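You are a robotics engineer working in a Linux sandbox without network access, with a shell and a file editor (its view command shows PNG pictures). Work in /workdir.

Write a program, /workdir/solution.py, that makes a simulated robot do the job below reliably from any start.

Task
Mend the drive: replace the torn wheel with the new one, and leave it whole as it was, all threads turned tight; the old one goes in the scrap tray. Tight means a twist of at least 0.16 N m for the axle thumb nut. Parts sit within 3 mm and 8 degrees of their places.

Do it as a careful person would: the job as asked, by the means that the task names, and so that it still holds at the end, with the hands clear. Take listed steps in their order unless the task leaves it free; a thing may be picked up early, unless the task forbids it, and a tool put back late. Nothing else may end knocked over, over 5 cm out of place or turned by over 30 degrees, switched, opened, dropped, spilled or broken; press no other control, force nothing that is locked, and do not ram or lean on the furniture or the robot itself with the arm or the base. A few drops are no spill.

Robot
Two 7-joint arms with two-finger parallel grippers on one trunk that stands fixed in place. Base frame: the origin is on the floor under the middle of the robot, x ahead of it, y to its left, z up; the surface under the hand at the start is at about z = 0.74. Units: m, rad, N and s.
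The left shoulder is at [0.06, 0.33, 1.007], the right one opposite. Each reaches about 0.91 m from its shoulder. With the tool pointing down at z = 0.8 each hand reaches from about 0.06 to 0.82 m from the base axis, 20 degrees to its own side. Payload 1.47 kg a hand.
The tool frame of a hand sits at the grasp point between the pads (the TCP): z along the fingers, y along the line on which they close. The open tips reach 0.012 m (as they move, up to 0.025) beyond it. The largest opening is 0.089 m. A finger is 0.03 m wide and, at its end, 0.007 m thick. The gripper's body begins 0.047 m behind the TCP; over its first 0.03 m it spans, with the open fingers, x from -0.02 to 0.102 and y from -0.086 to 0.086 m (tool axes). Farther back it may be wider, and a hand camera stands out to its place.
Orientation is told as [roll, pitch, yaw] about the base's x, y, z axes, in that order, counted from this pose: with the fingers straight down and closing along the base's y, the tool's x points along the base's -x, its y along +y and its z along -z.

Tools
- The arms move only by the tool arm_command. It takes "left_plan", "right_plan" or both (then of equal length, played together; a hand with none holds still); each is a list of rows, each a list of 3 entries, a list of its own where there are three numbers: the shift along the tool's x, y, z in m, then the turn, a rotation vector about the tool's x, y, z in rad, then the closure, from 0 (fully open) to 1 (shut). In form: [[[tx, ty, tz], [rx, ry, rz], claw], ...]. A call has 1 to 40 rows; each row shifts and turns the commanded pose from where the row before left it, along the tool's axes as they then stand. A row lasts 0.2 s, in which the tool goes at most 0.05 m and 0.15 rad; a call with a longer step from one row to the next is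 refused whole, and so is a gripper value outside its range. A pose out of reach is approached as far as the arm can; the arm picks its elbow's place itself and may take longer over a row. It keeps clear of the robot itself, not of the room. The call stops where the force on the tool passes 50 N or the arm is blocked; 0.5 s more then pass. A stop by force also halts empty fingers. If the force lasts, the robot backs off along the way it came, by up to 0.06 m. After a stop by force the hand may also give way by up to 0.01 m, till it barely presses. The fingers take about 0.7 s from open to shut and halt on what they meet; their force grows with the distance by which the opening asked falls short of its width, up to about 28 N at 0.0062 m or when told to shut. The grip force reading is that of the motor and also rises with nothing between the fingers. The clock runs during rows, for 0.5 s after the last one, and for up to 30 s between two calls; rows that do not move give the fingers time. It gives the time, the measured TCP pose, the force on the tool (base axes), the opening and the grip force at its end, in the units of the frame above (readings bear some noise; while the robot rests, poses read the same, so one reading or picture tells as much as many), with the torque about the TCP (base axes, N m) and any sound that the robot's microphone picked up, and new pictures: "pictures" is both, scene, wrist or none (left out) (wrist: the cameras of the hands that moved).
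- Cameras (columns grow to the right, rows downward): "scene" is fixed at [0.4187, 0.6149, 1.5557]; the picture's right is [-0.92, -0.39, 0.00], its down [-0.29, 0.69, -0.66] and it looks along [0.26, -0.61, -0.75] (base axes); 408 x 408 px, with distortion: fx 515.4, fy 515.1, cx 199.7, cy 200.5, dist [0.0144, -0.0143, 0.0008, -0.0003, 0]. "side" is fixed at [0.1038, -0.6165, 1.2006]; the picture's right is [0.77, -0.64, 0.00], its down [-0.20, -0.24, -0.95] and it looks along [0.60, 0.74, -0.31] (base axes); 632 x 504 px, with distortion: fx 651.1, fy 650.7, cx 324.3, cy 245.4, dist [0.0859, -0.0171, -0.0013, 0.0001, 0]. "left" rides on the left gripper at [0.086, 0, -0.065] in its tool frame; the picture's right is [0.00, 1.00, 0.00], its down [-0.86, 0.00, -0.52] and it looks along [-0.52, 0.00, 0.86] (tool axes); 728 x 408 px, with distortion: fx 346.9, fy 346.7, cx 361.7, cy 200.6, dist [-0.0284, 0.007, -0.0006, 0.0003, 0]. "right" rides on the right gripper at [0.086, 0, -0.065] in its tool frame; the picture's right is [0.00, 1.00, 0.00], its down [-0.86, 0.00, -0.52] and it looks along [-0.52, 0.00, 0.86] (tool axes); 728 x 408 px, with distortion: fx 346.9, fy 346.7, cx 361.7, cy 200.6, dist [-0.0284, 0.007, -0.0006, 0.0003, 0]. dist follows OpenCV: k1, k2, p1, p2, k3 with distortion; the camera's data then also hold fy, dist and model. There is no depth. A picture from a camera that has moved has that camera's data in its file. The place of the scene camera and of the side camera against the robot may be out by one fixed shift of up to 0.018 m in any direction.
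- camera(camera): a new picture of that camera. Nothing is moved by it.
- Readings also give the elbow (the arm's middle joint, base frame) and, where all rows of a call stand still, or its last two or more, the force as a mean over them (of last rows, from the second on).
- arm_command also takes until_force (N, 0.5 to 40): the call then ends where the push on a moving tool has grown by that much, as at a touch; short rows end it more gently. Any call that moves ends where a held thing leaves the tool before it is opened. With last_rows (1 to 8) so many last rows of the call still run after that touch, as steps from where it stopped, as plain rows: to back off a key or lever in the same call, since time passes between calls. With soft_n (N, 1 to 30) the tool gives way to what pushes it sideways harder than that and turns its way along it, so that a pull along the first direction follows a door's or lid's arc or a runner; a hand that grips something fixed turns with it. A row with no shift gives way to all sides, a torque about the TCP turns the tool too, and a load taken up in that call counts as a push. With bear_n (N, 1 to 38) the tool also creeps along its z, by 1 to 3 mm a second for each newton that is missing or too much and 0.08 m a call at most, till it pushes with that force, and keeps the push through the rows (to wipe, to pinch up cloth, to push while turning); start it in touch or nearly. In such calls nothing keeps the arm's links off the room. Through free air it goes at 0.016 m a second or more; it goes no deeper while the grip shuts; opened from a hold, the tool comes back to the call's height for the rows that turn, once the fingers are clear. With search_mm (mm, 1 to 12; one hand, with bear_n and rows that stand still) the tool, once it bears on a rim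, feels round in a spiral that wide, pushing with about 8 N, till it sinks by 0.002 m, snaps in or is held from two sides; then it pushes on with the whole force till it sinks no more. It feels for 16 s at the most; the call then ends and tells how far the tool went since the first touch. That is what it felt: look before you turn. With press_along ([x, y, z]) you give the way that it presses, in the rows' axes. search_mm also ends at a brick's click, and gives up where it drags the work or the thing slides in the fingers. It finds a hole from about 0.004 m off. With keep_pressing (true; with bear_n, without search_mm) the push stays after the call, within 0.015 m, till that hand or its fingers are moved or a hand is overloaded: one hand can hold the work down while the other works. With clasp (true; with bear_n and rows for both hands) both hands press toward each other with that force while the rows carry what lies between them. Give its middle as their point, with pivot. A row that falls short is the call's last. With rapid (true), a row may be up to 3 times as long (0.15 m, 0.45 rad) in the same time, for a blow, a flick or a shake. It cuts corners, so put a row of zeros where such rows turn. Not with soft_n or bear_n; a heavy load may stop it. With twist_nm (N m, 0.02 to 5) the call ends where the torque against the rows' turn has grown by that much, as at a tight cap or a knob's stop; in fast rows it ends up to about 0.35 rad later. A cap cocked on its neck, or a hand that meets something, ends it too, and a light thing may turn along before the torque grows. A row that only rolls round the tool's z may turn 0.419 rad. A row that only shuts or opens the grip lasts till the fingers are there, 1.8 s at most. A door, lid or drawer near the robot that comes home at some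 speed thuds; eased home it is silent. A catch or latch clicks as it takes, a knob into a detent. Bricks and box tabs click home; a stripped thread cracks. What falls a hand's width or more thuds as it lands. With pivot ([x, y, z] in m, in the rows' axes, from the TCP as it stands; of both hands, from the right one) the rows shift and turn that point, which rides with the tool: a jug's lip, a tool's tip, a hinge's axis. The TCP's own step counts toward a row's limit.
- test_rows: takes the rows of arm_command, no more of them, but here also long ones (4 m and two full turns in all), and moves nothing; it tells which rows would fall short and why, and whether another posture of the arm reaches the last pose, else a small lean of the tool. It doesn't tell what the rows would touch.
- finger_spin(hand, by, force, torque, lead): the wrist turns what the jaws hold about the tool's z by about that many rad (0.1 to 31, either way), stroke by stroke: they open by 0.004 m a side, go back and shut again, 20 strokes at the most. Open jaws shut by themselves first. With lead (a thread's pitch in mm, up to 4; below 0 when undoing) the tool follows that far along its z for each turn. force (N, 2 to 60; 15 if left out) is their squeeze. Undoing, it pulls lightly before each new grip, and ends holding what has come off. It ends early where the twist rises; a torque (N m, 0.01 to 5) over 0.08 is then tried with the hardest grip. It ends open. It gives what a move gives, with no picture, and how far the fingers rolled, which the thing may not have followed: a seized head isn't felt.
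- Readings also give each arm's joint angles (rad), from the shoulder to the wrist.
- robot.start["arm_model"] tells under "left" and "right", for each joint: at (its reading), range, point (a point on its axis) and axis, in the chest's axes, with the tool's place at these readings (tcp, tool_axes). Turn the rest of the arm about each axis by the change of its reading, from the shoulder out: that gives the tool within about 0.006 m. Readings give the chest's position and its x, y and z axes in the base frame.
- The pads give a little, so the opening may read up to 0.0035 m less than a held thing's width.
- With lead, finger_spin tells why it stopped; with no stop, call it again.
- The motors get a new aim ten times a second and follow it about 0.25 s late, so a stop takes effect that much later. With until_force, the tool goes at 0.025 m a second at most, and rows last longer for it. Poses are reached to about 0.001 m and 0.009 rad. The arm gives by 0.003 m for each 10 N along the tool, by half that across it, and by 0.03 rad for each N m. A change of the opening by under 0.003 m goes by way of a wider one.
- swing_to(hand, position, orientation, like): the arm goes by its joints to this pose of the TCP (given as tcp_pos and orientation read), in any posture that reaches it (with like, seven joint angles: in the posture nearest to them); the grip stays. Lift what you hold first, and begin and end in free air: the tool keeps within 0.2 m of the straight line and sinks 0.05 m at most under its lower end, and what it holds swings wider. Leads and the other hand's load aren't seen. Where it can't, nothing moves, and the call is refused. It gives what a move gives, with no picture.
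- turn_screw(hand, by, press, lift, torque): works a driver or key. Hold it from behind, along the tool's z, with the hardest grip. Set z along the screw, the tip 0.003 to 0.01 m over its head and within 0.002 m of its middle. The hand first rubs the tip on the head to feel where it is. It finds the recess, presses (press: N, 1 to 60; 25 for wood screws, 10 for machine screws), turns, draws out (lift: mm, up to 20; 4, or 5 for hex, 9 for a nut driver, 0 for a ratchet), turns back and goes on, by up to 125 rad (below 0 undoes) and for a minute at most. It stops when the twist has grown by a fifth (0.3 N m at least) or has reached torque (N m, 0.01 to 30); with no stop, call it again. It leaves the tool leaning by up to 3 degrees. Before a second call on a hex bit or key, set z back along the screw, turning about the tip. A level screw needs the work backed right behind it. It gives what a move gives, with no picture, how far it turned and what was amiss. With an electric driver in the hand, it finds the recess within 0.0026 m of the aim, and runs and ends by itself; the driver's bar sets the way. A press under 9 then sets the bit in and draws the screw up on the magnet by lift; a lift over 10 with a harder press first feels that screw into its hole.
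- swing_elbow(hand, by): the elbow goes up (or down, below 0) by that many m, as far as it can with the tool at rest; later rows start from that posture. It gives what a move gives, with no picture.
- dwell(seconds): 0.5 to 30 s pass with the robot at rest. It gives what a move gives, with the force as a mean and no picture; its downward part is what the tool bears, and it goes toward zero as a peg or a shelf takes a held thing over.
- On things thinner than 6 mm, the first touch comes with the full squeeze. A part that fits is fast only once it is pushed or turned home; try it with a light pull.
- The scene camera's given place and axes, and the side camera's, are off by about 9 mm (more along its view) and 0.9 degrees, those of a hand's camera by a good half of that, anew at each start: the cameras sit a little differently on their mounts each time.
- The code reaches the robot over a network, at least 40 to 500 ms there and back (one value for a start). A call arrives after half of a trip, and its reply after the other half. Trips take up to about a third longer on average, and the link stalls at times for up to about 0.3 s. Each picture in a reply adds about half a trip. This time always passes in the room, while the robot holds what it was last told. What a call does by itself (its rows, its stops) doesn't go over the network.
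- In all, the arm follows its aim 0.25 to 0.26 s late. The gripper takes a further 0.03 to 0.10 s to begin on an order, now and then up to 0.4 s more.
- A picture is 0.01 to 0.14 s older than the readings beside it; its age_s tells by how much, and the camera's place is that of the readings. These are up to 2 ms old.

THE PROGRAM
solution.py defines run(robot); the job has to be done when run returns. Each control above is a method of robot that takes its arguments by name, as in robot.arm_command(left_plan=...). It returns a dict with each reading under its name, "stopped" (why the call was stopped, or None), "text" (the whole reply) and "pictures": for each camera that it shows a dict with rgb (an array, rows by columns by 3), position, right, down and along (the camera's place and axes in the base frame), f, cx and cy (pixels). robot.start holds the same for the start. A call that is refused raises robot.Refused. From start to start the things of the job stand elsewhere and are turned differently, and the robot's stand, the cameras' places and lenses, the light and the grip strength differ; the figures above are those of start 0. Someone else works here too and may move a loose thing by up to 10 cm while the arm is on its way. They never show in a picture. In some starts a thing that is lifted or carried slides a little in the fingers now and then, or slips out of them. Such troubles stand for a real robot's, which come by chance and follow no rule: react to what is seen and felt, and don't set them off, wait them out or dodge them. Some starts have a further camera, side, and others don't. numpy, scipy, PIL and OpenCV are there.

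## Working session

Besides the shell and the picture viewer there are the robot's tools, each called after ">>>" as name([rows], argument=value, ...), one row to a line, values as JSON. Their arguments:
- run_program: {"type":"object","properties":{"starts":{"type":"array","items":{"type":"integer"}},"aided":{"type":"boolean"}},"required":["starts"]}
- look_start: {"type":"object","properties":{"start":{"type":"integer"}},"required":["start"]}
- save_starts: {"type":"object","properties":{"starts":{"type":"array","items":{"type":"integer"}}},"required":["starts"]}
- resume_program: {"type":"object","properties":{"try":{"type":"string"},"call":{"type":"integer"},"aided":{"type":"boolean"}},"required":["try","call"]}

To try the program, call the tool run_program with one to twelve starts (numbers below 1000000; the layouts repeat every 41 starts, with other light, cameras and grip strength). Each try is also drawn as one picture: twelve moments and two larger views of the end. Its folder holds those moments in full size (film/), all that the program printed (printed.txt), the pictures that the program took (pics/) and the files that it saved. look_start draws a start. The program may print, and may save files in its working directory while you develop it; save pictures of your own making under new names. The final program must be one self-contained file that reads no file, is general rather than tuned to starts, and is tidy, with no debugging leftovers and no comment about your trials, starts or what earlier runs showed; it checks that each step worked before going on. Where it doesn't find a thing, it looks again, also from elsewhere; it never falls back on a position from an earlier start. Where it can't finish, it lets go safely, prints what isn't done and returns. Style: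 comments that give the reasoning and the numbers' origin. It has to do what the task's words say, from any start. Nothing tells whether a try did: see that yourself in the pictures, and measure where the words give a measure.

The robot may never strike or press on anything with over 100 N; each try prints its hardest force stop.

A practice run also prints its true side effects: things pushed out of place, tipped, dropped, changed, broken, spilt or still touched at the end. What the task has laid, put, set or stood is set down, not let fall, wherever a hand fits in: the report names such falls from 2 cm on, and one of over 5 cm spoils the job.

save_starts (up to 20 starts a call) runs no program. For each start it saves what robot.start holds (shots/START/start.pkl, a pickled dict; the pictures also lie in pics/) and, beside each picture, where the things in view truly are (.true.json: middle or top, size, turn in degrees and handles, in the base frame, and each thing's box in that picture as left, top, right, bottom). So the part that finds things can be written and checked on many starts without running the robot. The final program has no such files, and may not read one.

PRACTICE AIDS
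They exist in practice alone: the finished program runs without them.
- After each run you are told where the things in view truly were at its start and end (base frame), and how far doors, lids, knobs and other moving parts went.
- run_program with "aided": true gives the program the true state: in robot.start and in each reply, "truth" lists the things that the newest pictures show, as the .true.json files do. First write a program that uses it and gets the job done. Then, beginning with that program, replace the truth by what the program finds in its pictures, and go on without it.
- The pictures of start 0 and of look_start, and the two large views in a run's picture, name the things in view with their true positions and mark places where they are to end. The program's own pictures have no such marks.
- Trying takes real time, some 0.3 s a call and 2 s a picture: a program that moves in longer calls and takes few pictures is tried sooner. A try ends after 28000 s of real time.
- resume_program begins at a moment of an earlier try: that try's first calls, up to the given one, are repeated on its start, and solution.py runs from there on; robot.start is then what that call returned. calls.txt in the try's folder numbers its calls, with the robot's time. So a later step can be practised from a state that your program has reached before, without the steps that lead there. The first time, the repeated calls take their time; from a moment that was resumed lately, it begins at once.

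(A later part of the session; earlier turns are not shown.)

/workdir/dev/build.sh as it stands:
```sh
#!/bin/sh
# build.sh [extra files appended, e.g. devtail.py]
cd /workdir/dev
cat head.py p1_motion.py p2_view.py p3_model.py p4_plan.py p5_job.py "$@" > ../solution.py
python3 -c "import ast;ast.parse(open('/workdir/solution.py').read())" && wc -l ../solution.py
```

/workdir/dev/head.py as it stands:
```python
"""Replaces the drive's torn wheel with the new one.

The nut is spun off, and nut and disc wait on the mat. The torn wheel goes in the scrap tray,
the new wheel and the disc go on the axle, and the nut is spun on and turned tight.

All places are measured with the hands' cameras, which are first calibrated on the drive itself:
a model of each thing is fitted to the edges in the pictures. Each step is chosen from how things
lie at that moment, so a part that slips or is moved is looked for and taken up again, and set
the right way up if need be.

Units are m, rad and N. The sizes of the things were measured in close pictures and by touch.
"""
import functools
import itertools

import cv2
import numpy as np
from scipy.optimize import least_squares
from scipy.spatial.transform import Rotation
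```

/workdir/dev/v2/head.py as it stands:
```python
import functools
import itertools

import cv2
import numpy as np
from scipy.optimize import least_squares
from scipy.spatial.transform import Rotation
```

```bash
cd /workdir; cat dev/p4_plan.py
```

```text
NUT_START = SEAT[NUT] + 0.008   # the nut sinks this far onto the stud before its thread takes
TRAY_FLOOR = TABLE + 0.004
STACK = [NEW_WHEEL, DISC, NUT]  # what the axle is to carry, from the bottom up
FINGER_GAP = 0.016              # how much wider than a part the fingers open for it
CARD_BEHIND = 0.17              # the picture card stands at least this far behind the axle
REGRIP = 30.0                   # the cost of a further grip: more than all the others together


def is_level(part, pose):
    return pose.tilt * part.radius < 0.002


def is_square(hold):
    """On the axle the hand presses and turns about its own axis, so the part has to share it."""
    return (hold.tilt < 0.09) & (np.linalg.norm(hold.p[..., :2], axis=-1) < 0.005)


def lean_cost(poses):
    """The wrist comes near the table when the hand leans by more than 65 degrees."""
    return np.where(poses.tilt < 1.15, 4 * poses.tilt * (1 + poses.tilt), np.inf)


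@functools.cache
def hand_outline(part):
    """Points 0.01 m apart on a hand that is open for a part: fingers, body, camera and wrist."""
    tip, half = -tip_length(part.grip_width), (part.grip_width + FINGER_GAP) / 2
    points = [slab(span(-0.035, 0.022, 0.01), span(-0.088, 0.088, 0.01), 0.047),
              slab(span(-0.11, -0.04, 0.01), span(-0.03, 0.03, 0.01), 0.047),
              slab((-0.035, 0.035), span(-0.07, 0.07, 0.01), 0.08),
              *(circle(0.055, z, 24)[0] for z in (0.11, 0.14, 0.19, 0.25))]
    for z in span(tip, 0.04, 0.01):
        outer = half + np.interp(z, (tip + 0.01, tip + 0.017, 0.025), (0.008, 0.022, 0.04))
        points.append(slab(span(-0.015, 0.015, 0.01), (-outer, -half, half, outer), z))
    return np.concatenate(points)


def footings(part, hinge):
    """The poses in which a part may be let go on the mat, tipped about the hinge, and their costs.

    A wheel is laid flat. A puck settles flat by itself from 40 degrees off, and stays on its
    edge within 10. No hand can lean far enough to turn the nut over in one go, so on its edge
    it needs one more grip, and upside down two."""
    tips = np.radians([0] if isinstance(part, Wheel) else np.arange(-180, 180, 10))
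    costs = np.full(len(tips), np.inf)
    for rest, slack, cost in ((0.0, 0.71, 0.0), (np.pi / 2, 0.18, REGRIP),
                              (np.pi, 0.71, 0.0 if part.two_sided else 2 * REGRIP)):
        off = np.abs(np.abs(tips) - rest)
        costs = np.where(off < slack, cost + 10 * off, costs)
    poses = Pose(np.zeros(3), lean=np.outer(tips, hinge))
    poses = poses.moved(-poses.place(part.middle) * (1 - UP))
    return poses.moved(-np.outer(poses.lowest(part.surface), UP)), costs


@functools.cache
def grips(part):
    """The hand's poses in a part's axes when it grips it across, and their costs.

    Hub and pucks have twelve flats, two of which the pads should meet squarely. The hand may
    lean about the closing line, and take less of the part or take it with a corner of the
    pads. The cost includes that of the best way to set the part down afterwards."""
    leans = np.arange(-30, 31, 10) if isinstance(part, Wheel) else np.arange(-180, 180, 10)
    lean, aside, depth = np.array(list(itertools.product(
        np.radians(leans), (0.0, -0.006, 0.006, -0.011, 0.011), (1.0, 0.6, 0.2, -0.2)))).T
    closing = np.array([0.0, 1.0, 0.0])
    poses = (Pose(part.grip_middle, lean=np.outer(lean, closing))
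             @ Pose(np.c_[aside, 0 * aside, tip_length(part.grip_width) - depth * part.grip_depth]))
    lying, costs = footings(part, closing)
    released = lying[:, None] @ poses
    costs = np.where(released.lowest(hand_outline(part)) > 0.001,
                     costs[:, None] + lean_cost(released), np.inf).min(0)
    # The weights only set an order: a deep, central and square grip first, the shallowest last.
    costs += 150 * np.abs(aside) + 3 * (1 - depth) + 4 * (depth < 0)
    costs += 2 * ~is_square(poses.inverse())
    return Pose(np.zeros(3), np.arange(12)[:, None] * np.pi / 6) @ poses, costs


def fixtures(views, axle):
    """Points on the drive's body and on the card, which leans back by 22 degrees or more."""
    plate = slab(span(-0.06, 0.06), span(-0.065, 0.065), 0.010)
    screws = [shell(0.0, 0.005, 0.014, 0.014) + place
              for place in slab((-0.05, 0.05), (-0.055, 0.055), 0.0)]
    # The axle's steps by radius and height: shoulder, hexagon, round step and stud.
    steps = [shell(0.0, radius, top, top) for radius, top in (
        (0.017, 0.052), (0.010, 0.0745), (0.006, 0.097), (0.004, STUD_TOP - TABLE))]
    body = np.concatenate([plate, HOUSING.surface, *screws, *steps])
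    # The foot plate is turned so that it covers the least of what the pictures show as mat.
    turns = Pose(vec(axle.p, TABLE), np.radians(np.arange(0, 180, 2)))
    green = sum(view.paint("green", turns.place(plate[::3])).sum(1) for view in views)
    card = slab(span(0.0, 0.15), span(-0.08, 0.45), 0.0)
    card[:, 2] = np.minimum(2.5 * card[:, 0], 0.24)
    return np.concatenate([turns[np.argmin(green)].place(body),
                           card + vec(axle.p, TABLE) + (CARD_BEHIND, 0.0, 0.0)])


class Relief:
    """How high things stand on the table, on a grid of 2 mm."""

    def __init__(self, points):
        self.top = np.full((600, 800), TABLE)
        np.maximum.at(self.top, self.cells(points), points[:, 2])

    def cells(self, points):
        return (np.clip(np.rint(points[..., 0] / 0.002), 0, 599).astype(int),
                np.clip(np.rint(points[..., 1] / 0.002) + 400, 0, 799).astype(int))

    def near(self, points, margin):
        """The height of the highest thing within the margin of each point."""
        kernel = cv2.getStructuringElement(cv2.MORPH_ELLIPSE, (1 + round(margin / 0.001),) * 2)
        return cv2.dilate(self.top, kernel)[self.cells(points)]

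    def clears(self, points, margin):
        return np.all(points[..., 2] > self.near(points, margin) + 0.001, -1)


class Scene:
    """What is known of the things on the table, and what follows from it for the hands."""

    def __init__(self):
        self.axle = None      # its place, and the turn of its hexagon
        self.fixtures = None
        self.at = {}          # where each thing lies
        self.missing = {}     # the place near which each lost thing is to be looked for
        self.doubtful = set()   # parts that do not count as in place till they are put there anew
        self.tried = []       # the hand's poses in the tries since the last one that worked

    def note(self, part, pose):
        """Takes the noise out of a measured pose where the part plainly lies on a known face."""
        if part is not TRAY:
            floors = [TRAY_FLOOR if self.over_tray(pose) else TABLE]
            if is_level(part, pose):
                centred = apart(pose.p, self.axle.p) < 0.004
                pose = Pose(vec((self.axle if centred else pose).p, pose.p[2]), pose.yaw)
                floors += [SEAT[part]] * bool(centred)
            for gap in pose.lowest(part.surface) - np.array(floors):
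                if -0.004 < gap < 0.002:
                    pose = pose.moved(-gap * UP)
        self.at[part] = pose
        self.missing.pop(part, None)

    def lose(self, part, place):
        """Forgets where a thing lies; one that was in the hand has fallen near the place."""
        if part in self.at:
            place = self.at.pop(part).p
        else:
            self.doubtful.add(part)
        self.missing[part] = place

    # How things stand

    def over_axle(self, pose):
        return apart(pose.p, self.axle.p) < 0.001

    def over_tray(self, pose):
        return TRAY in self.at and np.abs(self.at[TRAY].inverse().place(pose.p)[:2]).max() < 0.085

    def is_seated(self, part, pose):
        return (self.over_axle(pose) and is_level(part, pose)
                and pose.p[2] < (NUT_START if part is NUT else SEAT[part]) + 0.0025)

    def is_flat(self, part, pose):
        """Whether it lies the right way up on the mat or on the tray's floor."""
        return is_level(part, pose) and pose.p[2] < TRAY_FLOOR + 0.001

    def is_supported(self, part, pose):
        """Whether it rests on something; the wheels that are drawn on the card do not."""
        points, around = pose.place(part.surface), self.points(part)
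        floor = Relief(around[around[:, 0] < self.back]).near(points, 0.004)
        return (points[:, 2] - floor).min() < 0.004

    def is_overhung(self, part, pose):
        """Whether a wheel reaches over it, so that it cannot be lifted straight up."""
        relief = Relief(pose.place(part.surface))
        for wheel in self.at.keys() & {OLD_WHEEL, NEW_WHEEL} - {part}:
            points = self.at[wheel].place(wheel.surface)
            under = relief.near(points, 0.0)
            if np.any((under > TABLE) & (points[:, 2] > under + 0.01)):
                return True
        return False

    @property
    def back(self):
        """The x up to which the mat is free of the card."""
        return self.axle.p[0] + CARD_BEHIND

    @property
    def parts(self):
        """The parts that lie somewhere, from the lowest up."""
        return sorted((part for part in self.at if part is not TRAY), key=self.top_of)

    def top_of(self, part):
        return self.at[part].place(part.surface)[:, 2].max()

    @property
    def highest(self):
        """A fallen wheel that hangs on the stud by its spokes stands 0.055 m higher than that."""
        fallen = any(isinstance(part, Wheel) for part in self.missing)
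        return max([STUD_TOP + (0.055 if fallen else 0.002), *map(self.top_of, self.parts)])

    @property
    def stack(self):
        return [part for part in self.parts
                if self.is_seated(part, self.at[part]) and part not in self.doubtful]

    @property
    def scrapped(self):
        pose = self.at.get(OLD_WHEEL)
        return (pose is not None and OLD_WHEEL not in self.doubtful
                and self.over_tray(pose) and self.is_flat(OLD_WHEEL, pose))

    @property
    def astray(self):
        """The parts that lie where they cannot stay, from the top down, and the lost ones."""
        placed = self.stack + [OLD_WHEEL] * bool(self.scrapped)
        misplaced = [part for part in self.parts[::-1] if part not in placed
                     and (self.over_tray(self.at[part]) or not self.is_flat(part, self.at[part]))]
        return misplaced + list(self.missing)

    def wanted(self):
        """The parts of which one is to be moved next; none once all are in their places."""
        stack = self.stack
        if self.astray:
            return self.astray
        if stack != STACK[:len(stack)]:
            return stack[-1:]
        return STACK[len(stack):][:1] if self.scrapped else [OLD_WHEEL]

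    def in_the_way_of(self, part):
        """The parts that may keep the fingers from it; those on the axle may hide a lost one."""
        stack = self.stack
        if part in self.missing:
            return stack[-1:]
        near = [other for other in self.parts[::-1] if other is not part
                and apart(self.at[other].p, self.at[part].p) < other.radius + part.radius + 0.04]
        return list(dict.fromkeys(stack[-1] if other in stack else other for other in near))

    def goal_of(self, part):
        """Where a part belongs, or None while it has to wait on the mat."""
        others = [other for other in self.astray if other is not part]
        if part is OLD_WHEEL:
            taken = any(other in self.at and self.over_tray(self.at[other]) for other in others)
            return None if taken else self.at[TRAY].at_height(TRAY_FLOOR)
        stack = [*self.stack, part]
        if others or not self.scrapped or stack != STACK[:len(stack)]:
            return None
        return self.axle.at_height(NUT_START if part is NUT else SEAT[part])

    def covering(self, part, hand):
        """The other things, with their poses, that may hide this one from a hand's camera."""
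        stack = self.stack
        under = stack[:stack.index(part)] if part in stack else []
        others = [(other, pose) for other, pose in self.at.items() if other not in (part, *under)]
        others.append((HOUSING, self.axle.at_height(TABLE)))
        return others + ([(hand.part, hand.part_pose)] if hand.part else [])

    # Choosing poses

    def points(self, but):
        loose = [pose.place(other.surface) for other, pose in self.at.items() if other is not but]
        return np.concatenate([self.fixtures, *loose])

    def depth_of(self, part, pose):
        """How far a part has to go straight up to be over all that stands close to it."""
        points = pose.place(part.surface)
        return Relief(self.points(part)).near(points, 0.008).max() + 0.003 - points[:, 2].min()

    def easiest(self, hand, part, place, poses, costs, held):
        """The best of the hand's poses for gripping or letting go of a part there, and its cost.

        The hand comes and goes straight down and up, so the relief tells what it would meet."""
        spare = hand.spare_reach(poses.moved(max(self.depth_of(part, place), 0.03) * UP))
        twist = hand.twist_of(poses)
        # Upright; neither stretched nor close to the trunk; the camera on the robot's side;
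        # little turning; and not as in a try that failed.
        costs = (costs + lean_cost(poses)
                 + 80 * np.maximum(0.012 - spare, 0) + 20 * np.maximum(spare - 0.25, 0)
                 - 0.3 * np.cos(twist) + 0.1 * np.abs(twist - hand.twist)
                 + sum(1.5 * ((poses.angle_to(pose) < 0.35) & (apart(poses.p, pose.p) < 0.03))
                       for pose in self.tried))
        reachable = (spare > 0) & (twist > TWIST_MIN) & (twist < TWIST_MAX)
        which = np.nonzero(np.isfinite(costs) & reachable)
        if not len(which[0]):
            return None, np.inf
        poses, costs, around = poses[which], costs[which], self.points(part)
        # A held part may have slid deeper in, so the fingertips may touch down 4 mm before it.
        # On their way to a part they may touch down 1 mm early, but only as a last resort.
        outline = poses.place(hand_outline(part)) + held * 0.005 * UP
        solid = Relief(around if held else np.concatenate([around, place.place(part.surface)]))
        costs[~solid.clears(outline + (not held) * 0.002 * UP, 0.002)] = np.inf
        costs += 8 * ~solid.clears(outline, 0.002)
        for margin in (0.006, 0.012, 0.018):
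            costs += 0.4 * ~Relief(around).clears(outline, margin)
        best = np.argmin(costs)
        return (poses[best] if np.isfinite(costs[best]) else None), costs[best]

    def grip(self, hand, part, pose):
        """The hand's pose for taking a part that lies like this, or None, and its cost."""
        if self.is_overhung(part, pose):
            return None, np.inf
        poses, costs = grips(part)
        if part is NUT and self.is_seated(NUT, pose):
            costs = np.where(is_square(poses.inverse()), costs, np.inf)
        return self.easiest(hand, part, pose, pose @ poses, costs, held=False)

    def landing(self, hand, part, hold, place):
        """The pose in which a part that is held like this is best let go at a place, or None."""
        if place is None or self.over_axle(place) and not is_square(hold):
            return None
        lying, costs = footings(part, unit(hold.R[1] * (1 - UP)))
        count = 18
        if self.over_axle(place):
            costs = np.where(lying.tilt < 0.01, costs, np.inf)
            count = 6 if part.period else count
        goals = place @ Pose(np.zeros(3), np.arange(count)[:, None] * 2 * np.pi / count) @ lying
        pose, _ = self.easiest(hand, part, place, goals @ hold.inverse(), costs, held=True)
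        return pose and pose @ hold

    def helps(self, hand, part, hold, place, taker):
        """Whether the hand can leave a part there so that the taker then gets a better grip."""
        goal = self.landing(hand, part, hold, place)
        if goal is None:
            return False
        quarters = round(goal.tilt / (np.pi / 2))
        if quarters == 0 or quarters == 2 and part.two_sided:
            grip, _ = self.grip(taker, part, place)
            return grip is not None and is_square(grip.inverse() @ place)
        return self.grip(taker, part, goal)[1] < quarters * REGRIP
```

```bash
cd /workdir; cat dev/p5_job.py
```

```text
PITCH = 1.25        # mm, the usual pitch of an 8 mm stud
TIGHTEN_TO = 0.26   # N m: the 0.16 asked, and four times the torque reading's noise
MAT_MIDDLE, MAT_HALF = np.array([0.6, 0.0]), 0.56   # a square that holds all that is in reach
# Where the TCP stands over the nut's foot when it has the nut in a plain grip.
NUT_GRIP = NUT.grip_middle + (tip_length(NUT.grip_width) - NUT.grip_depth) * UP

# Where the drive is to lie in the hand's axes, and the twist, for the camera's calibration:
# from all round and from near and far, so that the mount's shift and turn can be told apart.
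CALIBRATION_VIEWS = [((0.0, 0.0, -0.085), 0.6), ((0.03, 0.055, -0.10), 1.3),
                     ((-0.03, -0.05, -0.07), 2.2), ((0.0, 0.0, -0.05), 3.3),
                     ((0.01, 0.0, -0.15), 1.7)]
# Poses (x, y to the hand's own side, twist) from which the hands' cameras cover the mat.
LOOKOUTS = [(0.46, 0.04, 0.6), (0.52, 0.28, 0.6), (0.62, 0.10, 1.4), (0.54, 0.10, 3.3),
            (0.60, 0.30, 4.6)]


class Job:
    """The repair: the hands look, and do what the state of the scene calls for."""

    def __init__(self, robot):
        self.robot = robot
        # Once the drive is found, the hand that is nearer to it comes first.
        self.hands = [Hand(robot, "left"), Hand(robot, "right")]
        self.active = None
        self.scene = Scene()
        self.tight = False

    def use(self, hand):
        """Only one hand at a time is over the work, and it passes 0.016 m over the highest thing.

        A wheel that is held level reaches 0.05 m under the TCP, one held aslant farther."""
        for each in self.hands:
            hang = each.pose.p[2] - each.part_pose.lowest(each.part.surface) if each.part else 0.0
            each.cruise = self.scene.highest + 0.016 + max(hang, 0.05)
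        if self.active not in (None, hand):
            self.active.retire()
        self.active = hand
        return hand

    def nearest_hand(self, place):
        return min(self.hands, key=lambda hand: apart(hand.shoulder, place))

    # Finding things

    def lookouts(self, first):
        """Pictures of the mat from one pose after another; a hand with a load looks alone."""
        hands = [first] if first.part else sorted(self.hands, key=lambda hand: hand is not first)
        for poses in (LOOKOUTS[:2], LOOKOUTS[2:]):
            for hand, (x, y, twist) in itertools.product(hands, poses):
                if not hand.part:
                    hand.set_opening(OPENING_MAX)
                self.use(hand).travel(hand.posed([x, hand.sign * y, 1.0], twist), within=0.06)
                yield hand.look()

    def find_drive(self):
        """A rough place is enough; the hands' cameras give a better one than the fixed ones."""
        pictures, sides = self.robot.start["pictures"], {hand.side: hand for hand in self.hands}
        views = [View(pictures[name], sides.get(name))
                 for name in sorted(pictures, key=lambda name: name not in sides)]
        for hand in self.hands:
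            hand.retire()
        for view in itertools.chain(views, self.lookouts(self.hands[0])):
            for place in ring_search(view, DRIVE_RINGS, SEAT[NUT], MAT_MIDDLE, MAT_HALF):
                return place
        raise Trouble("no drive with a torn wheel is in sight")

    def calibration_views(self, hand, axle):
        self.use(hand)
        nut = vec(axle.p, SEAT[NUT] + NUT.height / 2)
        for offset, twist in CALIBRATION_VIEWS:
            poses = (hand.posed(nut, twist, outward) for outward in np.arange(0.0, 0.5, 0.05))
            for pose in (pose.moved(-pose.R @ offset) for pose in poses):
                if hand.spare_reach(pose) > 0.01:
                    hand.move(pose, within=0.06)
                    yield hand.look()
                    break

    def measure_drive(self):
        """Calibrates both hands' cameras on the drive; the nearer one also measures the axle."""
        axle = Pose(self.find_drive())
        self.hands.sort(key=lambda hand: apart(hand.shoulder, axle.p))
        for hand in self.hands:
            views = []
            for _ in range(2):
                views += self.calibration_views(hand, axle)
                hand.mount, measured, share = calibrate(views, axle, hand is not self.hands[0])
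                if hand is self.hands[0]:
                    axle = measured
                if share > GOOD_FIT:
                    break
            else:
                raise Trouble(f"the {hand.side} camera does not show the drive as it should be")
        self.scene.axle, self.scene.fixtures = axle, fixtures(views, axle)
        for part in (OLD_WHEEL, DISC, NUT):
            self.scene.note(part, axle.at_height(SEAT[part]))

    def recognise(self, view, part, centre, half):
        """Looks for a thing where it was, then flat on the mat and in the tray, and notes it."""
        others, pose = self.scene.covering(part, view.hand), self.scene.at.get(part)
        if pose:
            level = part is TRAY or is_level(part, pose)
            spread = LOOSE if not level else ON_AXLE if self.scene.over_axle(pose) else RESTING
            pose, share = fit([view], part, pose, spread, others)
            if share < GOOD_FIT:
                pose = None
            if not pose and not level:
                return False   # one view does not tell well enough how it has come to lie
        for foot in (TABLE, TRAY_FLOOR)[:1 if part is TRAY else 2]:
            pose = pose or spot(view, part, foot, centre, half, others)
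        if pose:
            self.scene.note(part, pose)
        return pose is not None

    def survey(self, things):
        for view in self.lookouts(self.active):
            things = [thing for thing in things
                      if not self.recognise(view, thing, MAT_MIDDLE, MAT_HALF)]
            if not things:
                return
        raise Trouble(f"the {things[0].name} is nowhere to be seen")

    def inspect(self, part, place):
        """Looks at a place from four sides for a part that may lie anyhow within 0.15 m of it."""
        scene = self.scene
        middle = vec((np.clip(place[0], 0.33, scene.back - 0.05), place[1]), TABLE)
        hand, views = self.use(self.nearest_hand(place)), []
        hand.set_opening(OPENING_MAX)
        for twist in sorted((0.6, 2.0, 3.4, 4.8), reverse=bool(hand.twist > 2.7)):
            hand.travel(hand.over(hand.posed(middle, twist)), within=0.06)
            views.append(hand.look())
        low, high = middle[:2] - 0.15, np.minimum(middle[:2] + 0.15, (scene.back, np.inf))
        for pose, share in locate(views, part, low, high, scene.covering(part, hand)):
            if share > GOOD_FIT and scene.is_supported(part, pose):
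                scene.note(part, pose)
                return True
        return False

    def search(self, part):
        """Looks where a part was lost, wherever its colour shows, and round drive and tray."""
        scene, inspected = self.scene, []
        patches = (place for view in self.lookouts(self.active)
                   for place in ring_search(view, part.rings, TABLE, MAT_MIDDLE, MAT_HALF)[:3]
                   if place[0] < scene.back
                   and apart(self.nearest_hand(place).shoulder, place) < 0.8)
        hideouts = [scene.axle.p, scene.at[TRAY].p]
        for place in itertools.chain([scene.missing[part]], patches, hideouts):
            if all(apart(place, other) > 0.05 for other in inspected):
                inspected.append(place)
                if self.inspect(part, place):
                    return

    def confirm(self, hand, part, within):
        """Measures a thing anew from close by; it must be where it was believed to be."""
        before = self.scene.at[part]
        if not self.recognise(hand.look(), part, before.p, 0.14):
            raise Setback(f"the {part.name} is not where it was", part)
        if apart(self.scene.at[part].p, before.p) > within:
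            raise Setback(f"the {part.name} has moved")

    def measure_hold(self, hand, spread=HELD):
        """Measures how the part lies in the fingers, in which it may have slid."""
        view, part, best = hand.look(), hand.part, (None, 0.0)
        for drop in (0.0, 0.004, 0.008, -0.004, 0.012):
            found = fit([view], part, hand.part_pose.moved(-drop * UP), spread)
            best = max(best, found, key=lambda entry: entry[1])
            if best[1] > 0.7:
                break
        if best[1] > GOOD_FIT - 0.1:
            hand.hold = hand.pose.inverse() @ best[0]

    # Choosing the way

    def choose_hand(self, part):
        """The hand that is to take a part and how the part will lie in it, or None."""
        scene, choices = self.scene, []
        for rank, hand in enumerate(self.hands if part in scene.at else ()):
            grip, cost = scene.grip(hand, part, scene.at[part])
            if grip:
                hold = grip.inverse() @ scene.at[part]
                direct = scene.landing(hand, part, hold, scene.goal_of(part))
                choices.append((cost + rank + (0 if direct else 2), hand, hold))
        return min(choices, key=lambda choice: choice[0])[1:] if choices else None

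    def free_place(self, hand, part, hold, taker):
        """A place on the bare mat where the hand can set the part down and the taker get it."""
        scene = self.scene
        cells = slab(span(0.36, 0.74, 0.02), span(-0.48, 0.48, 0.02), TABLE)
        # The open fingers need 0.035 m all round, and the hand's body 0.11 m from the axle.
        patch = np.concatenate([circle(radius, 0.0, 24)[0]
                                for radius in np.linspace(0.01, part.radius + 0.035, 5)])
        bare = Relief(scene.points(part)).clears(cells[:, None] + patch + 0.002 * UP, 0.004)
        cells = cells[bare & (apart(cells, scene.axle.p) > 0.11 + part.radius)
                      & (apart(cells, taker.shoulder) < 0.66)]
        # Near the drive, for a short way; not nearer than 0.48 m to the shoulder if it can be
        # helped, since the arm is cramped there.
        cells = cells[np.argsort(apart(cells, scene.axle.p)
                                 + 2 * np.maximum(0.48 - apart(cells, taker.shoulder), 0))]
        green = np.zeros((len(cells), len(patch)), bool)
        for view in self.lookouts(hand):
            before = green.all(1)
            green |= view.paint("green", cells[:, None] + patch) > 0.5
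            for cell in cells[green.all(1) & ~before]:
                if scene.helps(hand, part, hold, Pose(cell), taker):
                    return Pose(cell)
        raise Trouble(f"there is no free place for the {part.name}")

    def next_stop(self, hand, part, hold):
        """The part's goal, or a place on the mat from which the hand nearest to that can go on."""
        goal = self.scene.goal_of(part)
        if self.scene.landing(hand, part, hold, goal):
            return goal
        return self.free_place(hand, part, hold, self.nearest_hand((goal or self.scene.axle).p))

    # Handling

    def approach(self, hand, part):
        """Brings the open fingers round a part, with a look from above and one from close by."""
        def best_grip():
            pose, _ = scene.grip(hand, part, scene.at[part])
            if pose is None:
                raise Setback(f"the {hand.side} hand cannot get at the {part.name}")
            return pose

        scene = self.scene
        self.look_down(self.use(hand), part, best_grip().yaw, 0.015)
        goal = best_grip()
        scene.tried.append(goal)
        grip = scene.at[part].inverse() @ goal
        above = (scene.top_of(part) + 0.012 - goal.lowest(hand_outline(part))) * UP
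        hand.set_opening(part.grip_width + FINGER_GAP)
        hand.travel(goal.moved(above))
        self.confirm(hand, part, 0.005)
        goal = scene.at[part] @ grip
        hand.settle(goal.moved(above))
        if hand.feel(goal, 6) and hand.pose.p[2] > goal.p[2] + 0.003:
            raise Setback(f"the fingers met something on their way to the {part.name}", part)

    def look_down(self, hand, part, yaw, within):
        hand.set_opening(OPENING_MAX)
        hand.travel(hand.over(Pose(self.scene.at[part].p, yaw)), within=0.06)
        self.confirm(hand, part, within)

    def take(self, hand, part):
        scene = self.scene
        self.approach(hand, part)
        if part is NUT and scene.is_seated(NUT, scene.at[NUT]):
            self.unscrew(hand)
        hand.work_fingers(0.0)
        if abs(hand.opening - part.grip_width) > 0.004:
            hand.work_fingers(part.grip_width + FINGER_GAP)
            raise Setback(f"the fingers did not close on the {part.name}", part)
        pose = scene.at.pop(part)
        scene.doubtful.discard(part)
        hand.part, hand.hold = part, hand.pose.inverse() @ pose
        self.lift(hand)
        if not is_level(part, pose):
            self.measure_hold(hand, LOOSE)   # the pads turn it a little as they close

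    def lift(self, hand):
        """Straight up and gently till the part is off the stud or out of a corner, then on up."""
        part, start = hand.part, hand.pose
        free = start.moved(self.scene.depth_of(part, hand.part_pose) * UP)
        for _ in range(3):
            if free.p[2] < hand.pose.p[2] + 0.004 or not hand.feel(free, 10):
                break
        else:
            hand.feel(start, 10)
            self.release(hand, hand.part_pose)
            raise Setback(f"the {part.name} sticks", part)
        self.use(hand).rise()

    def release(self, hand, pose):
        """Lets go of the held part, which then lies in this pose, and draws the hand up."""
        part, hand.part = hand.part, None
        self.scene.note(part, pose)
        hand.work_fingers(part.grip_width + FINGER_GAP)
        self.use(hand).rise()

    def deliver(self, hand, place):
        """Carries the held part to a place, leaves it there and looks whether it stays."""
        scene, part = self.scene, hand.part
        goal = scene.landing(hand, part, hand.hold, place)
        if goal is None:
            raise Setback(f"the {part.name} cannot be brought to its place like this")
        scene.tried.append(hand.bringing(goal))
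        self.use(hand).travel(hand.over(hand.bringing(goal)))
        self.measure_hold(hand)
        if scene.over_tray(place):
            self.confirm(hand, TRAY, 0.01)
            goal = Pose(vec(scene.at[TRAY].p, TRAY_FLOOR), goal.yaw)
        if not scene.over_axle(place):
            self.set_down(hand, goal)
        elif not self.slip_on(hand, goal):
            print(f"The {part.name} does not go on as it is held; it is set down and taken anew.")
            return self.deliver(hand, self.free_place(hand, part, hand.hold, hand))
        scene.tried.clear()
        if is_level(part, goal):
            self.look_down(hand, part, hand.pose.yaw, 0.01)
        else:
            scene.lose(part, goal.p)   # it may have toppled or rolled

    def set_down(self, hand, goal):
        """Lowers the held part till it is felt to stand, and lets go."""
        def gap():
            return hand.part_pose.lowest(part.surface) - goal.lowest(part.surface)

        part = hand.part
        hand.move(hand.bringing(goal.moved(0.035 * UP)), step=0.02)   # over the tray's wall
        for _ in range(3):   # a stop at so small a force need not be a touch
            touched = hand.feel(hand.bringing(goal.moved(-0.008 * UP)), 3)
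            if not touched or gap() > 0.003:
                self.measure_hold(hand)
            if gap() < 0.006:
                return self.release(hand, goal)
        raise Setback(f"the {part.name} does not come to stand there")

    def slip_on(self, hand, aim):
        """Lowers the held part over the stud to its seat and lets go; tells whether it could."""
        # The hexagon has 0.06 rad of play each way, so further tries are turned by that much.
        for turned in (0.0, 0.0, 0.06, -0.06):
            goal = aim.turned(turned)
            hand.settle(hand.bringing(goal.at_height(STUD_TOP + 0.005)))
            self.measure_hold(hand)
            if not is_square(hand.hold):
                break
            hand.settle(hand.bringing(goal.at_height(STUD_TOP + 0.005)))
            if self.sink(hand, goal):
                if hand.part is NUT:
                    hand.part = None
                    self.scene.note(NUT, goal)
                    self.spin(hand, 2 * np.pi, TIGHTEN_TO)   # a turn, so that its thread holds it
                    hand.rise()
                else:
                    self.release(hand, goal)
                return True
            self.lift(hand)
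        return False

    def sink(self, hand, goal):
        """Feels the part down the axle; tells whether it got to the goal.

        It may catch on the stud's end, the step under the stud and the hexagon's end."""
        seat = goal.p[2]
        stages = 2 + int((STUD_TOP - seat) / 0.02)   # each takes out the drift of the one before
        for height in np.linspace(STUD_TOP - 0.004, seat - 0.003, stages):
            if hand.feel(hand.bringing(goal.at_height(height)), 4):
                break
        for searches in range(4):
            self.measure_hold(hand)
            if hand.part_pose.p[2] < seat + 0.0025:
                return True
            if searches < 3:
                hand.command(hand.still_rows(5), bear_n=8, search_mm=4)
                # The search can leave the tool leaning.
                hand.feel(hand.bringing(Pose(hand.part_pose.p, goal.yaw)), 10)
        return False

    # The nut

    def spin(self, hand, angle, torque):
        """Turns the nut, inward for a positive angle; returns why that stopped early, or ''."""
        hand.reply = self.robot.finger_spin(hand=hand.side, by=angle, force=15, torque=torque,
                                            lead=float(np.sign(angle)) * PITCH)
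        hand.set_opening(hand.opening)
        return hand.reply["stopped"] or ""

    def follow_nut(self, hand):
        """Measures how high the nut stands by now, and sets the open fingers round it again."""
        self.confirm(hand, NUT, 0.005)
        hand.settle(Pose(self.scene.at[NUT].p + NUT_GRIP, hand.pose.yaw))

    def unscrew(self, hand):
        """About seven turns, of which a call makes three; the last call ends holding the nut."""
        self.tight = False
        for _ in range(8):
            self.spin(hand, -31.0, 0.5)
            if hand.opening < NUT.grip_width + 0.004:
                self.scene.at[NUT] = Pose(hand.pose.p - NUT_GRIP, hand.pose.yaw)
                return
            self.follow_nut(hand)
        raise Trouble("the nut does not come off")

    def tighten(self):
        """It is tight when the wrist feels the twist asked for and the nut is seen on the disc."""
        hand = self.hands[0]
        self.approach(hand, NUT)
        for _ in range(6):
            stopped = self.spin(hand, 31.0, TIGHTEN_TO)
            self.follow_nut(hand)
            if "twist" in stopped and self.scene.at[NUT].p[2] < SEAT[NUT] + 0.002:
                self.tight = True
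                return
        self.scene.doubtful.add(NUT)
        raise Setback("the nut does not turn tight", NUT)

    # The course of the work

    def shift(self, wanted):
        """Moves one of the wanted parts a stage on, or else a part that is in its way."""
        scene = self.scene
        for part in wanted + scene.in_the_way_of(wanted[0]):
            if choice := self.choose_hand(part):
                break
        else:
            why = "cannot be got at" if wanted[0] in scene.at else "is nowhere to be seen"
            raise Trouble(f"the {wanted[0].name} {why}")
        hand, hold = choice
        place = self.next_stop(hand, part, hold)
        where = "axle" if scene.over_axle(place) else "tray" if scene.over_tray(place) else "mat"
        print(f"Bringing the {part.name} to the {where}.")
        self.take(hand, part)
        self.deliver(hand, place)
        if part not in wanted and wanted[0] in scene.at:
            scene.lose(wanted[0], place.p)   # it may have come along or dropped

    def review(self):
        """A last look at the torn wheel, since someone else works here too."""
        place = self.scene.at[OLD_WHEEL].p
        hand = self.use(self.nearest_hand(place))
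        self.look_down(hand, OLD_WHEEL, hand.posed(place, 1.0).yaw, 0.015)

    def step(self):
        """Does the next thing that is called for; tells whether there was one."""
        scene, hand = self.scene, self.active
        if hand:
            self.use(hand).rise()
        if not scene.axle:
            self.measure_drive()
        elif unseen := [thing for thing in (NEW_WHEEL, TRAY)
                        if thing not in scene.at and thing is not hand.part
                        and (thing is TRAY or thing not in scene.missing)]:
            self.survey(unseen)   # nothing is taken apart before these have been seen
        elif hand.part:
            self.deliver(hand, self.next_stop(hand, hand.part, hand.hold))
        else:
            for part in list(scene.missing):
                self.search(part)
            if wanted := scene.wanted():
                self.shift(wanted)
            elif not self.tight:
                self.tighten()
            else:
                self.review()
                return False
        return True

    def repair(self):
        """Takes about ten steps if nothing goes wrong; a dropped part costs up to eight more."""
        for _ in range(40):
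            try:
                if not self.step():
                    return
            except Setback as setback:
                print(f"Trying again: {setback}.")
                if setback.lost:
                    self.scene.lose(setback.lost, self.active.pose.p)
        raise Trouble("too many tries have failed")

    def undone(self):
        stack = self.scene.stack
        on = sum(stack[:count] == STACK[:count] for count in (1, 2, 3))
        return (["put the torn wheel in the scrap tray"] * (not self.scene.scrapped)
                + [f"put the {part.name} on" for part in STACK[on:]]
                + ["turn the nut tight"] * (not self.tight))

    def let_go(self):
        """Sets down what is still held, on the mat or else right there; takes the hands away."""
        def attempt(action):
            try:
                action()
            except (Trouble, self.robot.Refused) as trouble:
                print(f"While letting go: {trouble}.")

        def lower():
            hand.feel(hand.pose.at_height(TABLE), 3)
            self.release(hand, hand.part_pose)

        hand = self.active
        if hand and hand.part:
            attempt(lambda: self.deliver(hand, self.free_place(hand, hand.part, hand.hold, hand)))
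        if hand and hand.part:
            attempt(lower)
        for each in self.hands:
            attempt(each.retire)


def run(robot):
    job = Job(robot)
    try:
        job.repair()
    except (Trouble, robot.Refused) as trouble:
        print(f"Stopped: {trouble}.")
    job.let_go()
    if undone := job.undone():
        print(f"Not done: {'; '.join(undone)}.")
    else:
        print("The drive is mended and its nut is tight, and the torn wheel is in the scrap tray.")
```

```bash
cd /workdir; cat dev/devtail.py dev/summ.py dev/lg.sh dev/inject.py dev/plan3.py
```

```text
# ---- dev only ----
import pickle as _pickle, traceback as _tb, sys as _sys, time as _time
_NAMES={'nut':'axle thumb nut','disc':'clamp disc'}
class Recorder:
    def __init__(s, robot):
        s._r = robot; s.start = robot.start; s.Refused = robot.Refused; s.n = 0; s.log = open('calls_log.txt','w'); s.T={}; s.job=None
    def note(s,*a): print('      #',*a,file=s.log,flush=True)
    def __getattr__(s, name):
        f = getattr(s._r, name)
        def call(**kw):
            s.n += 1
            r = f(**kw)
            side = kw.get('hand') or ('left' if 'left_plan' in kw or kw.get('camera')=='left' else 'right')
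            st=[fr.name for fr in _tb.extract_stack()[:-1] if fr.name not in('<lambda>','command','run','_run','<module>','step','repair','call','<genexpr>') and not fr.name.startswith('_')][-3:]
            if r.get('truth'): s.T={t['name']:t for t in r['truth']}
            if r.get('pictures'):
                h=[h for h in s.job.hands if h.side==side][0]; sc=s.job.scene
                d=dict(r); d['tag']='/'.join(st); d['mount']=h.mount; d['part']=h.part.name if h.part else None
                d['at2']={p.name:(np.array(q.p),np.array(q.R)) for p,q in sc.at.items()}; d['hold2']=(np.array(h.hold.p),np.array(h.hold.R)) if h.hold else None
                d['axle']=(np.array(sc.axle.p),sc.axle.yaw) if sc.axle else None
                d['pictures'] = {c: dict(p, rgb=cv2.imencode('.png', p['rgb'])[1]) for c,p in r['pictures'].items()}
                _pickle.dump(d, open('v%03d.pkl' % s.n, 'wb'))
            opts = {k:(len(v) if k.endswith('plan') else v) for k,v in kw.items() if k not in('hand','like','position','orientation')}
            extra = {k:v for k,v in r.items() if k not in ('text','pictures','truth','stopped','time_s') and not k.startswith(('left','right','chest','stopped'))}
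            j=r.get(side+'_joint angles') or [0]*7
            print(s.n, r.get('time_s'), '/'.join(st), name if name!='arm_command' else '', *[f'{k}={v}' for k,v in opts.items()], r.get(side+'_tcp_pos'), r.get(side+'_orientation'), 'F', r.get(side+'_wrist_force'), 'Tz', (r.get(side+'_torque') or [0,0,0])[2], 'w', r.get(side+'_gripper_width'), 'j237', j[1],j[2],j[6], extra or '', '|', r.get('stopped') or '', file=s.log, flush=True)
            return r
        return call
def _err(rec,part,pose):
    t=rec.T.get(_NAMES.get(part.name,part.name))
    if not t: return 'tilt %.0f'%np.degrees(pose.tilt)
    e=(pose.p+pose.R[:,2]*part.height/2-t['centre'])*1e3
    flat=pose.tilt<.05 and t['tilt']<3
    return f"err {np.round(e,1)} yaw {np.degrees(wrap(pose.yaw-np.radians(t['yaw']),part.period)) if part.period and flat else 0:.1f} tilt {np.degrees(pose.tilt):.0f} truth {t['centre']} tilt {t['tilt']}"
_run=run
_hooks=[]
def run(robot):
    global fit
    rec=Recorder(robot); np.set_printoptions(precision=4,suppress=True,linewidth=200)
    init,recog,mh,md,insp,appr,land,fit0=Job.__init__,Job.recognise,Job.measure_hold,Job.measure_drive,Job.inspect,Job.approach,Job.set_down,fit
    shares=[]
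    def fit(*a,**k):
        r=fit0(*a,**k); shares.append(round(r[1],2)); return r
    def _init(s,r): init(s,r); rec.job=s
    def _seen(tag,s,part,ok):
        rec.note(tag,part.name,ok,shares,*( (s.scene.at[part].p,_err(rec,part,s.scene.at[part])) if ok else ({k:v for k,v in rec.T.get(_NAMES.get(part.name,part.name),{}).items() if k in('centre','tilt')},))); return ok
    def _recog(s,view,part,*a,**k):
        shares.clear(); return _seen('recognise',s,part,recog(s,view,part,*a,**k))
    def _insp(s,part,place):
        shares.clear(); return _seen('inspect',s,part,bool(insp(s,part,place)))
    def _mh(s,hand,*a):
        shares.clear(); r=mh(s,hand,*a); rec.note('hold',hand.part.name,shares,np.round(hand.hold.p*1e3,1),'rel %.1f'%np.degrees(hand.hold.tilt),_err(rec,hand.part,hand.part_pose)); return r
    def _md(s):
        md(s); f=s.scene.fixtures; rec.note('axle',s.scene.axle.p,np.degrees(s.scene.axle.yaw),_err(rec,OLD_WHEEL,s.scene.at[OLD_WHEEL]),'plate %.0f'%np.degrees(np.arctan2(*(f[1]-f[0])[1::-1])))
    def _appr(s,hand,part):
        appr(s,hand,part); hold=hand.pose.inverse()@s.scene.at[part]; C=hold.place(part.grip_middle)
        if not is_square(hold) or hand.pose.tilt>.05: rec.note('GRIP',part.name,'lean %.0f rel %.0f a %.0f d %.1f'%(np.degrees(hand.pose.tilt),np.degrees(hold.tilt),C[0]*1e3,(C[2]+tip_length(part.grip_width))*1e3))
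    def _land(s,hand,goal):
        if goal.tilt>.01 or hand.bringing(goal).tilt>.1: rec.note('LAND',hand.part.name,'tip %.0f lean %.0f'%(np.degrees(goal.tilt),np.degrees(hand.bringing(goal).tilt)))
        land(s,hand,goal)
    Job.__init__,Job.recognise,Job.measure_hold,Job.measure_drive,Job.inspect,Job.approach,Job.set_down=_init,_recog,_mh,_md,_insp,_appr,_land
    import builtins
    def _p(*a,**k):
        if 'file' in k or not str(a[0]).startswith('Bringing'): builtins.print(*a,**k)
        if 'file' not in k: rec.note('PRINT',*a)
    globals()['print']=_p
    for hook in _hooks: hook(rec)
    _run(rec)
import sys,re,glob,numpy as np
for run in sorted(sum((glob.glob(f'/workdir/runs/{a}*') for a in sys.argv[1:]),[])):
    L=open(run+'/calls_log.txt').read().splitlines(); print('==',run.split('/')[-1]); n=0
    for l in L:
        if l[0]!=' ':
            n=l.split()[0]; why=l.split('|')[-1].strip() if '|' in l else ''
            F=re.search(r' F \[(.*?)\]',l); f=np.linalg.norm([float(x) for x in F.group(1).split(',')]) if F else 0
            j=re.search(r'j237 (\S+) (\S+) (\S+)',l)
            odd = 'search_mm' in l or f>9 or (why and not ('changed by' in why and ('set_down' in l or 'sink' in l)) and 'come off' not in why and 'twist at the wrist rose' not in why)
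            if odd: print(re.sub(r" Tz \S+| j237 \S+ \S+ \S+|\{.*\} ",'',l).replace('left_plan=','L').replace('right_plan=','R').replace('the force on the tool changed by as much as was asked','TOUCH')[:190])
        else:
            e=re.search(r'err \[(.*?)\] yaw (\S+)',l); big=e and (np.abs([float(x) for x in e.group(1).split()]).max()>(4 if 'tray' in l else 2.5) or abs(float(e.group(2)))>2)
            sh=re.search(r'\[([\d., ]*)\]',l); shs=[float(x) for x in sh.group(1).split(',') if x.strip()] if sh and ('recog' in l or 'hold' in l or 'inspect' in l) else [1]
            low= not shs or max(shs)<(0.5 if 'hold torn' in l else 0.62)
            if int(n)<34 and 'recognise' in l and 'False' in l: continue
            if big or low or 'False' in l or 'inspect' in l or 'GRIP' in l or 'LAND' in l or ('PRINT' in l and 'Bringing' not in l) or ('# axle' in l and not re.search(r'plate -?(88|90|92)$',l)):
                l=l.replace(sh.group(0),'%.2f'%max(shs or [0]),1) if sh and ('recog' in l or 'hold' in l or 'inspect' in l) else l
                print('  ',n,re.sub(r' +',' ',l.strip()[2:]).replace(' yaw 0.0','')[:170])
#!/bin/sh
# compact log view: lg.sh run from to
sed -e 's/left_plan=/L/; s/right_plan=/R/; s/ pictures=wrist/ pic/; s/the force on the tool changed by as much as was asked/TOUCH/' /workdir/runs/$1/calls_log.txt | awk -v a=${2:-0} -v b=${3:-9999} '{ if ($1 ~ /^[0-9]+$/) n=$1+0; if (n>=a && n<=b) print }' | cut -c1-${4:-230}

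# ---- dev only: open the fingers on purpose, to practise the recovery ----
def _inject(rec):
    import zlib
    rng=np.random.default_rng(zlib.crc32(rec.start['pictures']['scene']['rgb'].tobytes())+_SALT)
    plan=_PLAN(rng); count={}; deliver=Job.deliver
    def _deliver(s,hand,place):
        part=hand.part; count[part]=count.get(part,0)+1
        if (part,count[part]) in plan and hand.pose.tilt<.2:
            lo,hi,lean=(*plan[part,count[part]],0)[:3]
            a=rng.uniform(0.55*np.pi,1.45*np.pi); r=rng.uniform(lo,hi); d=np.array([np.cos(a),np.sin(a),0])
            p=vec(s.scene.axle.p,.92)+d*r
            hand.travel(hand.over(hand.posed(p-0.02*d,np.clip(hand.twist,0.8,5.4))),within=.06)
            if lean:
                q=hand.posed(hand.pose.p+0.02*UP,np.pi+rng.uniform(-.5,.5),lean); hand.move(hand.over(q),within=.06)
            rows=hand.rows_to(hand.pose.moved(0.04*d),0.02)
            hand.part=None; hand.set_opening(part.grip_width+0.012)
            for row in rows: row[2]=hand.closure
            hand.command(rows+hand.still_rows(5))
            raise Setback(f'INJECTED drop of the {part.name} at r {r:.3f}',part)
        deliver(s,hand,place)
    Job.deliver=_deliver
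_hooks.append(_inject)
_SALT=3
def _PLAN(rng): return {(NUT,1+int(rng.integers(2))):(0.03,0.16,1.05),(DISC,2):(0.005,0.08)}
```

```bash
cd /workdir/dev; echo "" >> head.py; ./build.sh devtail.py; sed -n 15,24p ../solution.py; sed -n 190,225p p3_model.py
```

```text
1829 ../solution.py

import cv2
import numpy as np
from scipy.optimize import least_squares
from scipy.spatial.transform import Rotation

UP = np.array([0.0, 0.0, 1.0])
TOOL_DOWN = np.diag([-1.0, 1.0, -1.0])   # the tool's axes at orientation [0, 0, 0]

# The arm, from robot.start["arm_model"]: upper arm 0.298 m and forearm 0.351 m, of which 2 mm
DISC = Puck("disc", "blue", 0.0229, 0.012, bore=0.006)
OLD_WHEEL, NEW_WHEEL = Wheel("torn wheel", "brown"), Wheel("new wheel", "grey")
# Much else is grey too, so the new wheel is told by its rim and hub with the mat all round.
NEW_WHEEL.rings = [("grey", 0.034, 0.0503, 0.0543), ("grey", 0.034, 0.010, 0.015),
                   ("green", 0.017, 0.072, 0.082)]
TRAY = Tray()
HOUSING = Puck("housing", "grey", 0.029, 0.048, bore=0.017)   # it stands round the axle's foot

# The heights of the mat, of the axle's threaded end, and of each part's foot when it is home.
TABLE, STUD_TOP = 0.740, 0.852
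SEAT = {OLD_WHEEL: 0.792, NEW_WHEEL: 0.792, DISC: 0.826, NUT: 0.838}
# The untouched drive from afar: the tops of nut, disc and rim, counted from the nut's foot.
DRIVE_RINGS = [("red", 0.016, 0.005, 0.016), ("blue", 0.0, 0.017, 0.023),
               ("brown", -0.012, 0.050, 0.055)]

# How far a part may be from a guess: shifts along (m) and turns about (rad) x, y and z.
RESTING = (0.005, 0.005, 0.0002, 0.003, 0.003, 0.05)
ON_AXLE = (0.0003, 0.0003, 0.006, 0.01, 0.01, 0.05)
HELD = (0.003, 0.003, 0.004, 0.01, 0.01, 0.05)
LOOSE = (0.002, 0.002, 0.002, 0.05, 0.05, 0.05)
GOOD_FIT = 0.55   # a right pose in plain sight fits to 0.7 and more, a wrong one to about 0.45


def visible_marks(view, part, pose, others=()):
    """The part's marks that neither the fingers nor the other (part, pose) pairs hide."""
    marks = part.marks(pose.inverse().place(view.eye))
    points = pose.place(marks.points)
    seen = view.sees(points)
    for other, where in others:
        back = where.inverse()
        seen &= ~other.hides(back.place(points), back.place(view.eye))
    return marks[seen]


def edge_geometry(view, pose, marks):
    """The marks' pixels, their unit normals off the part, and their half widths in pixels."""
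```

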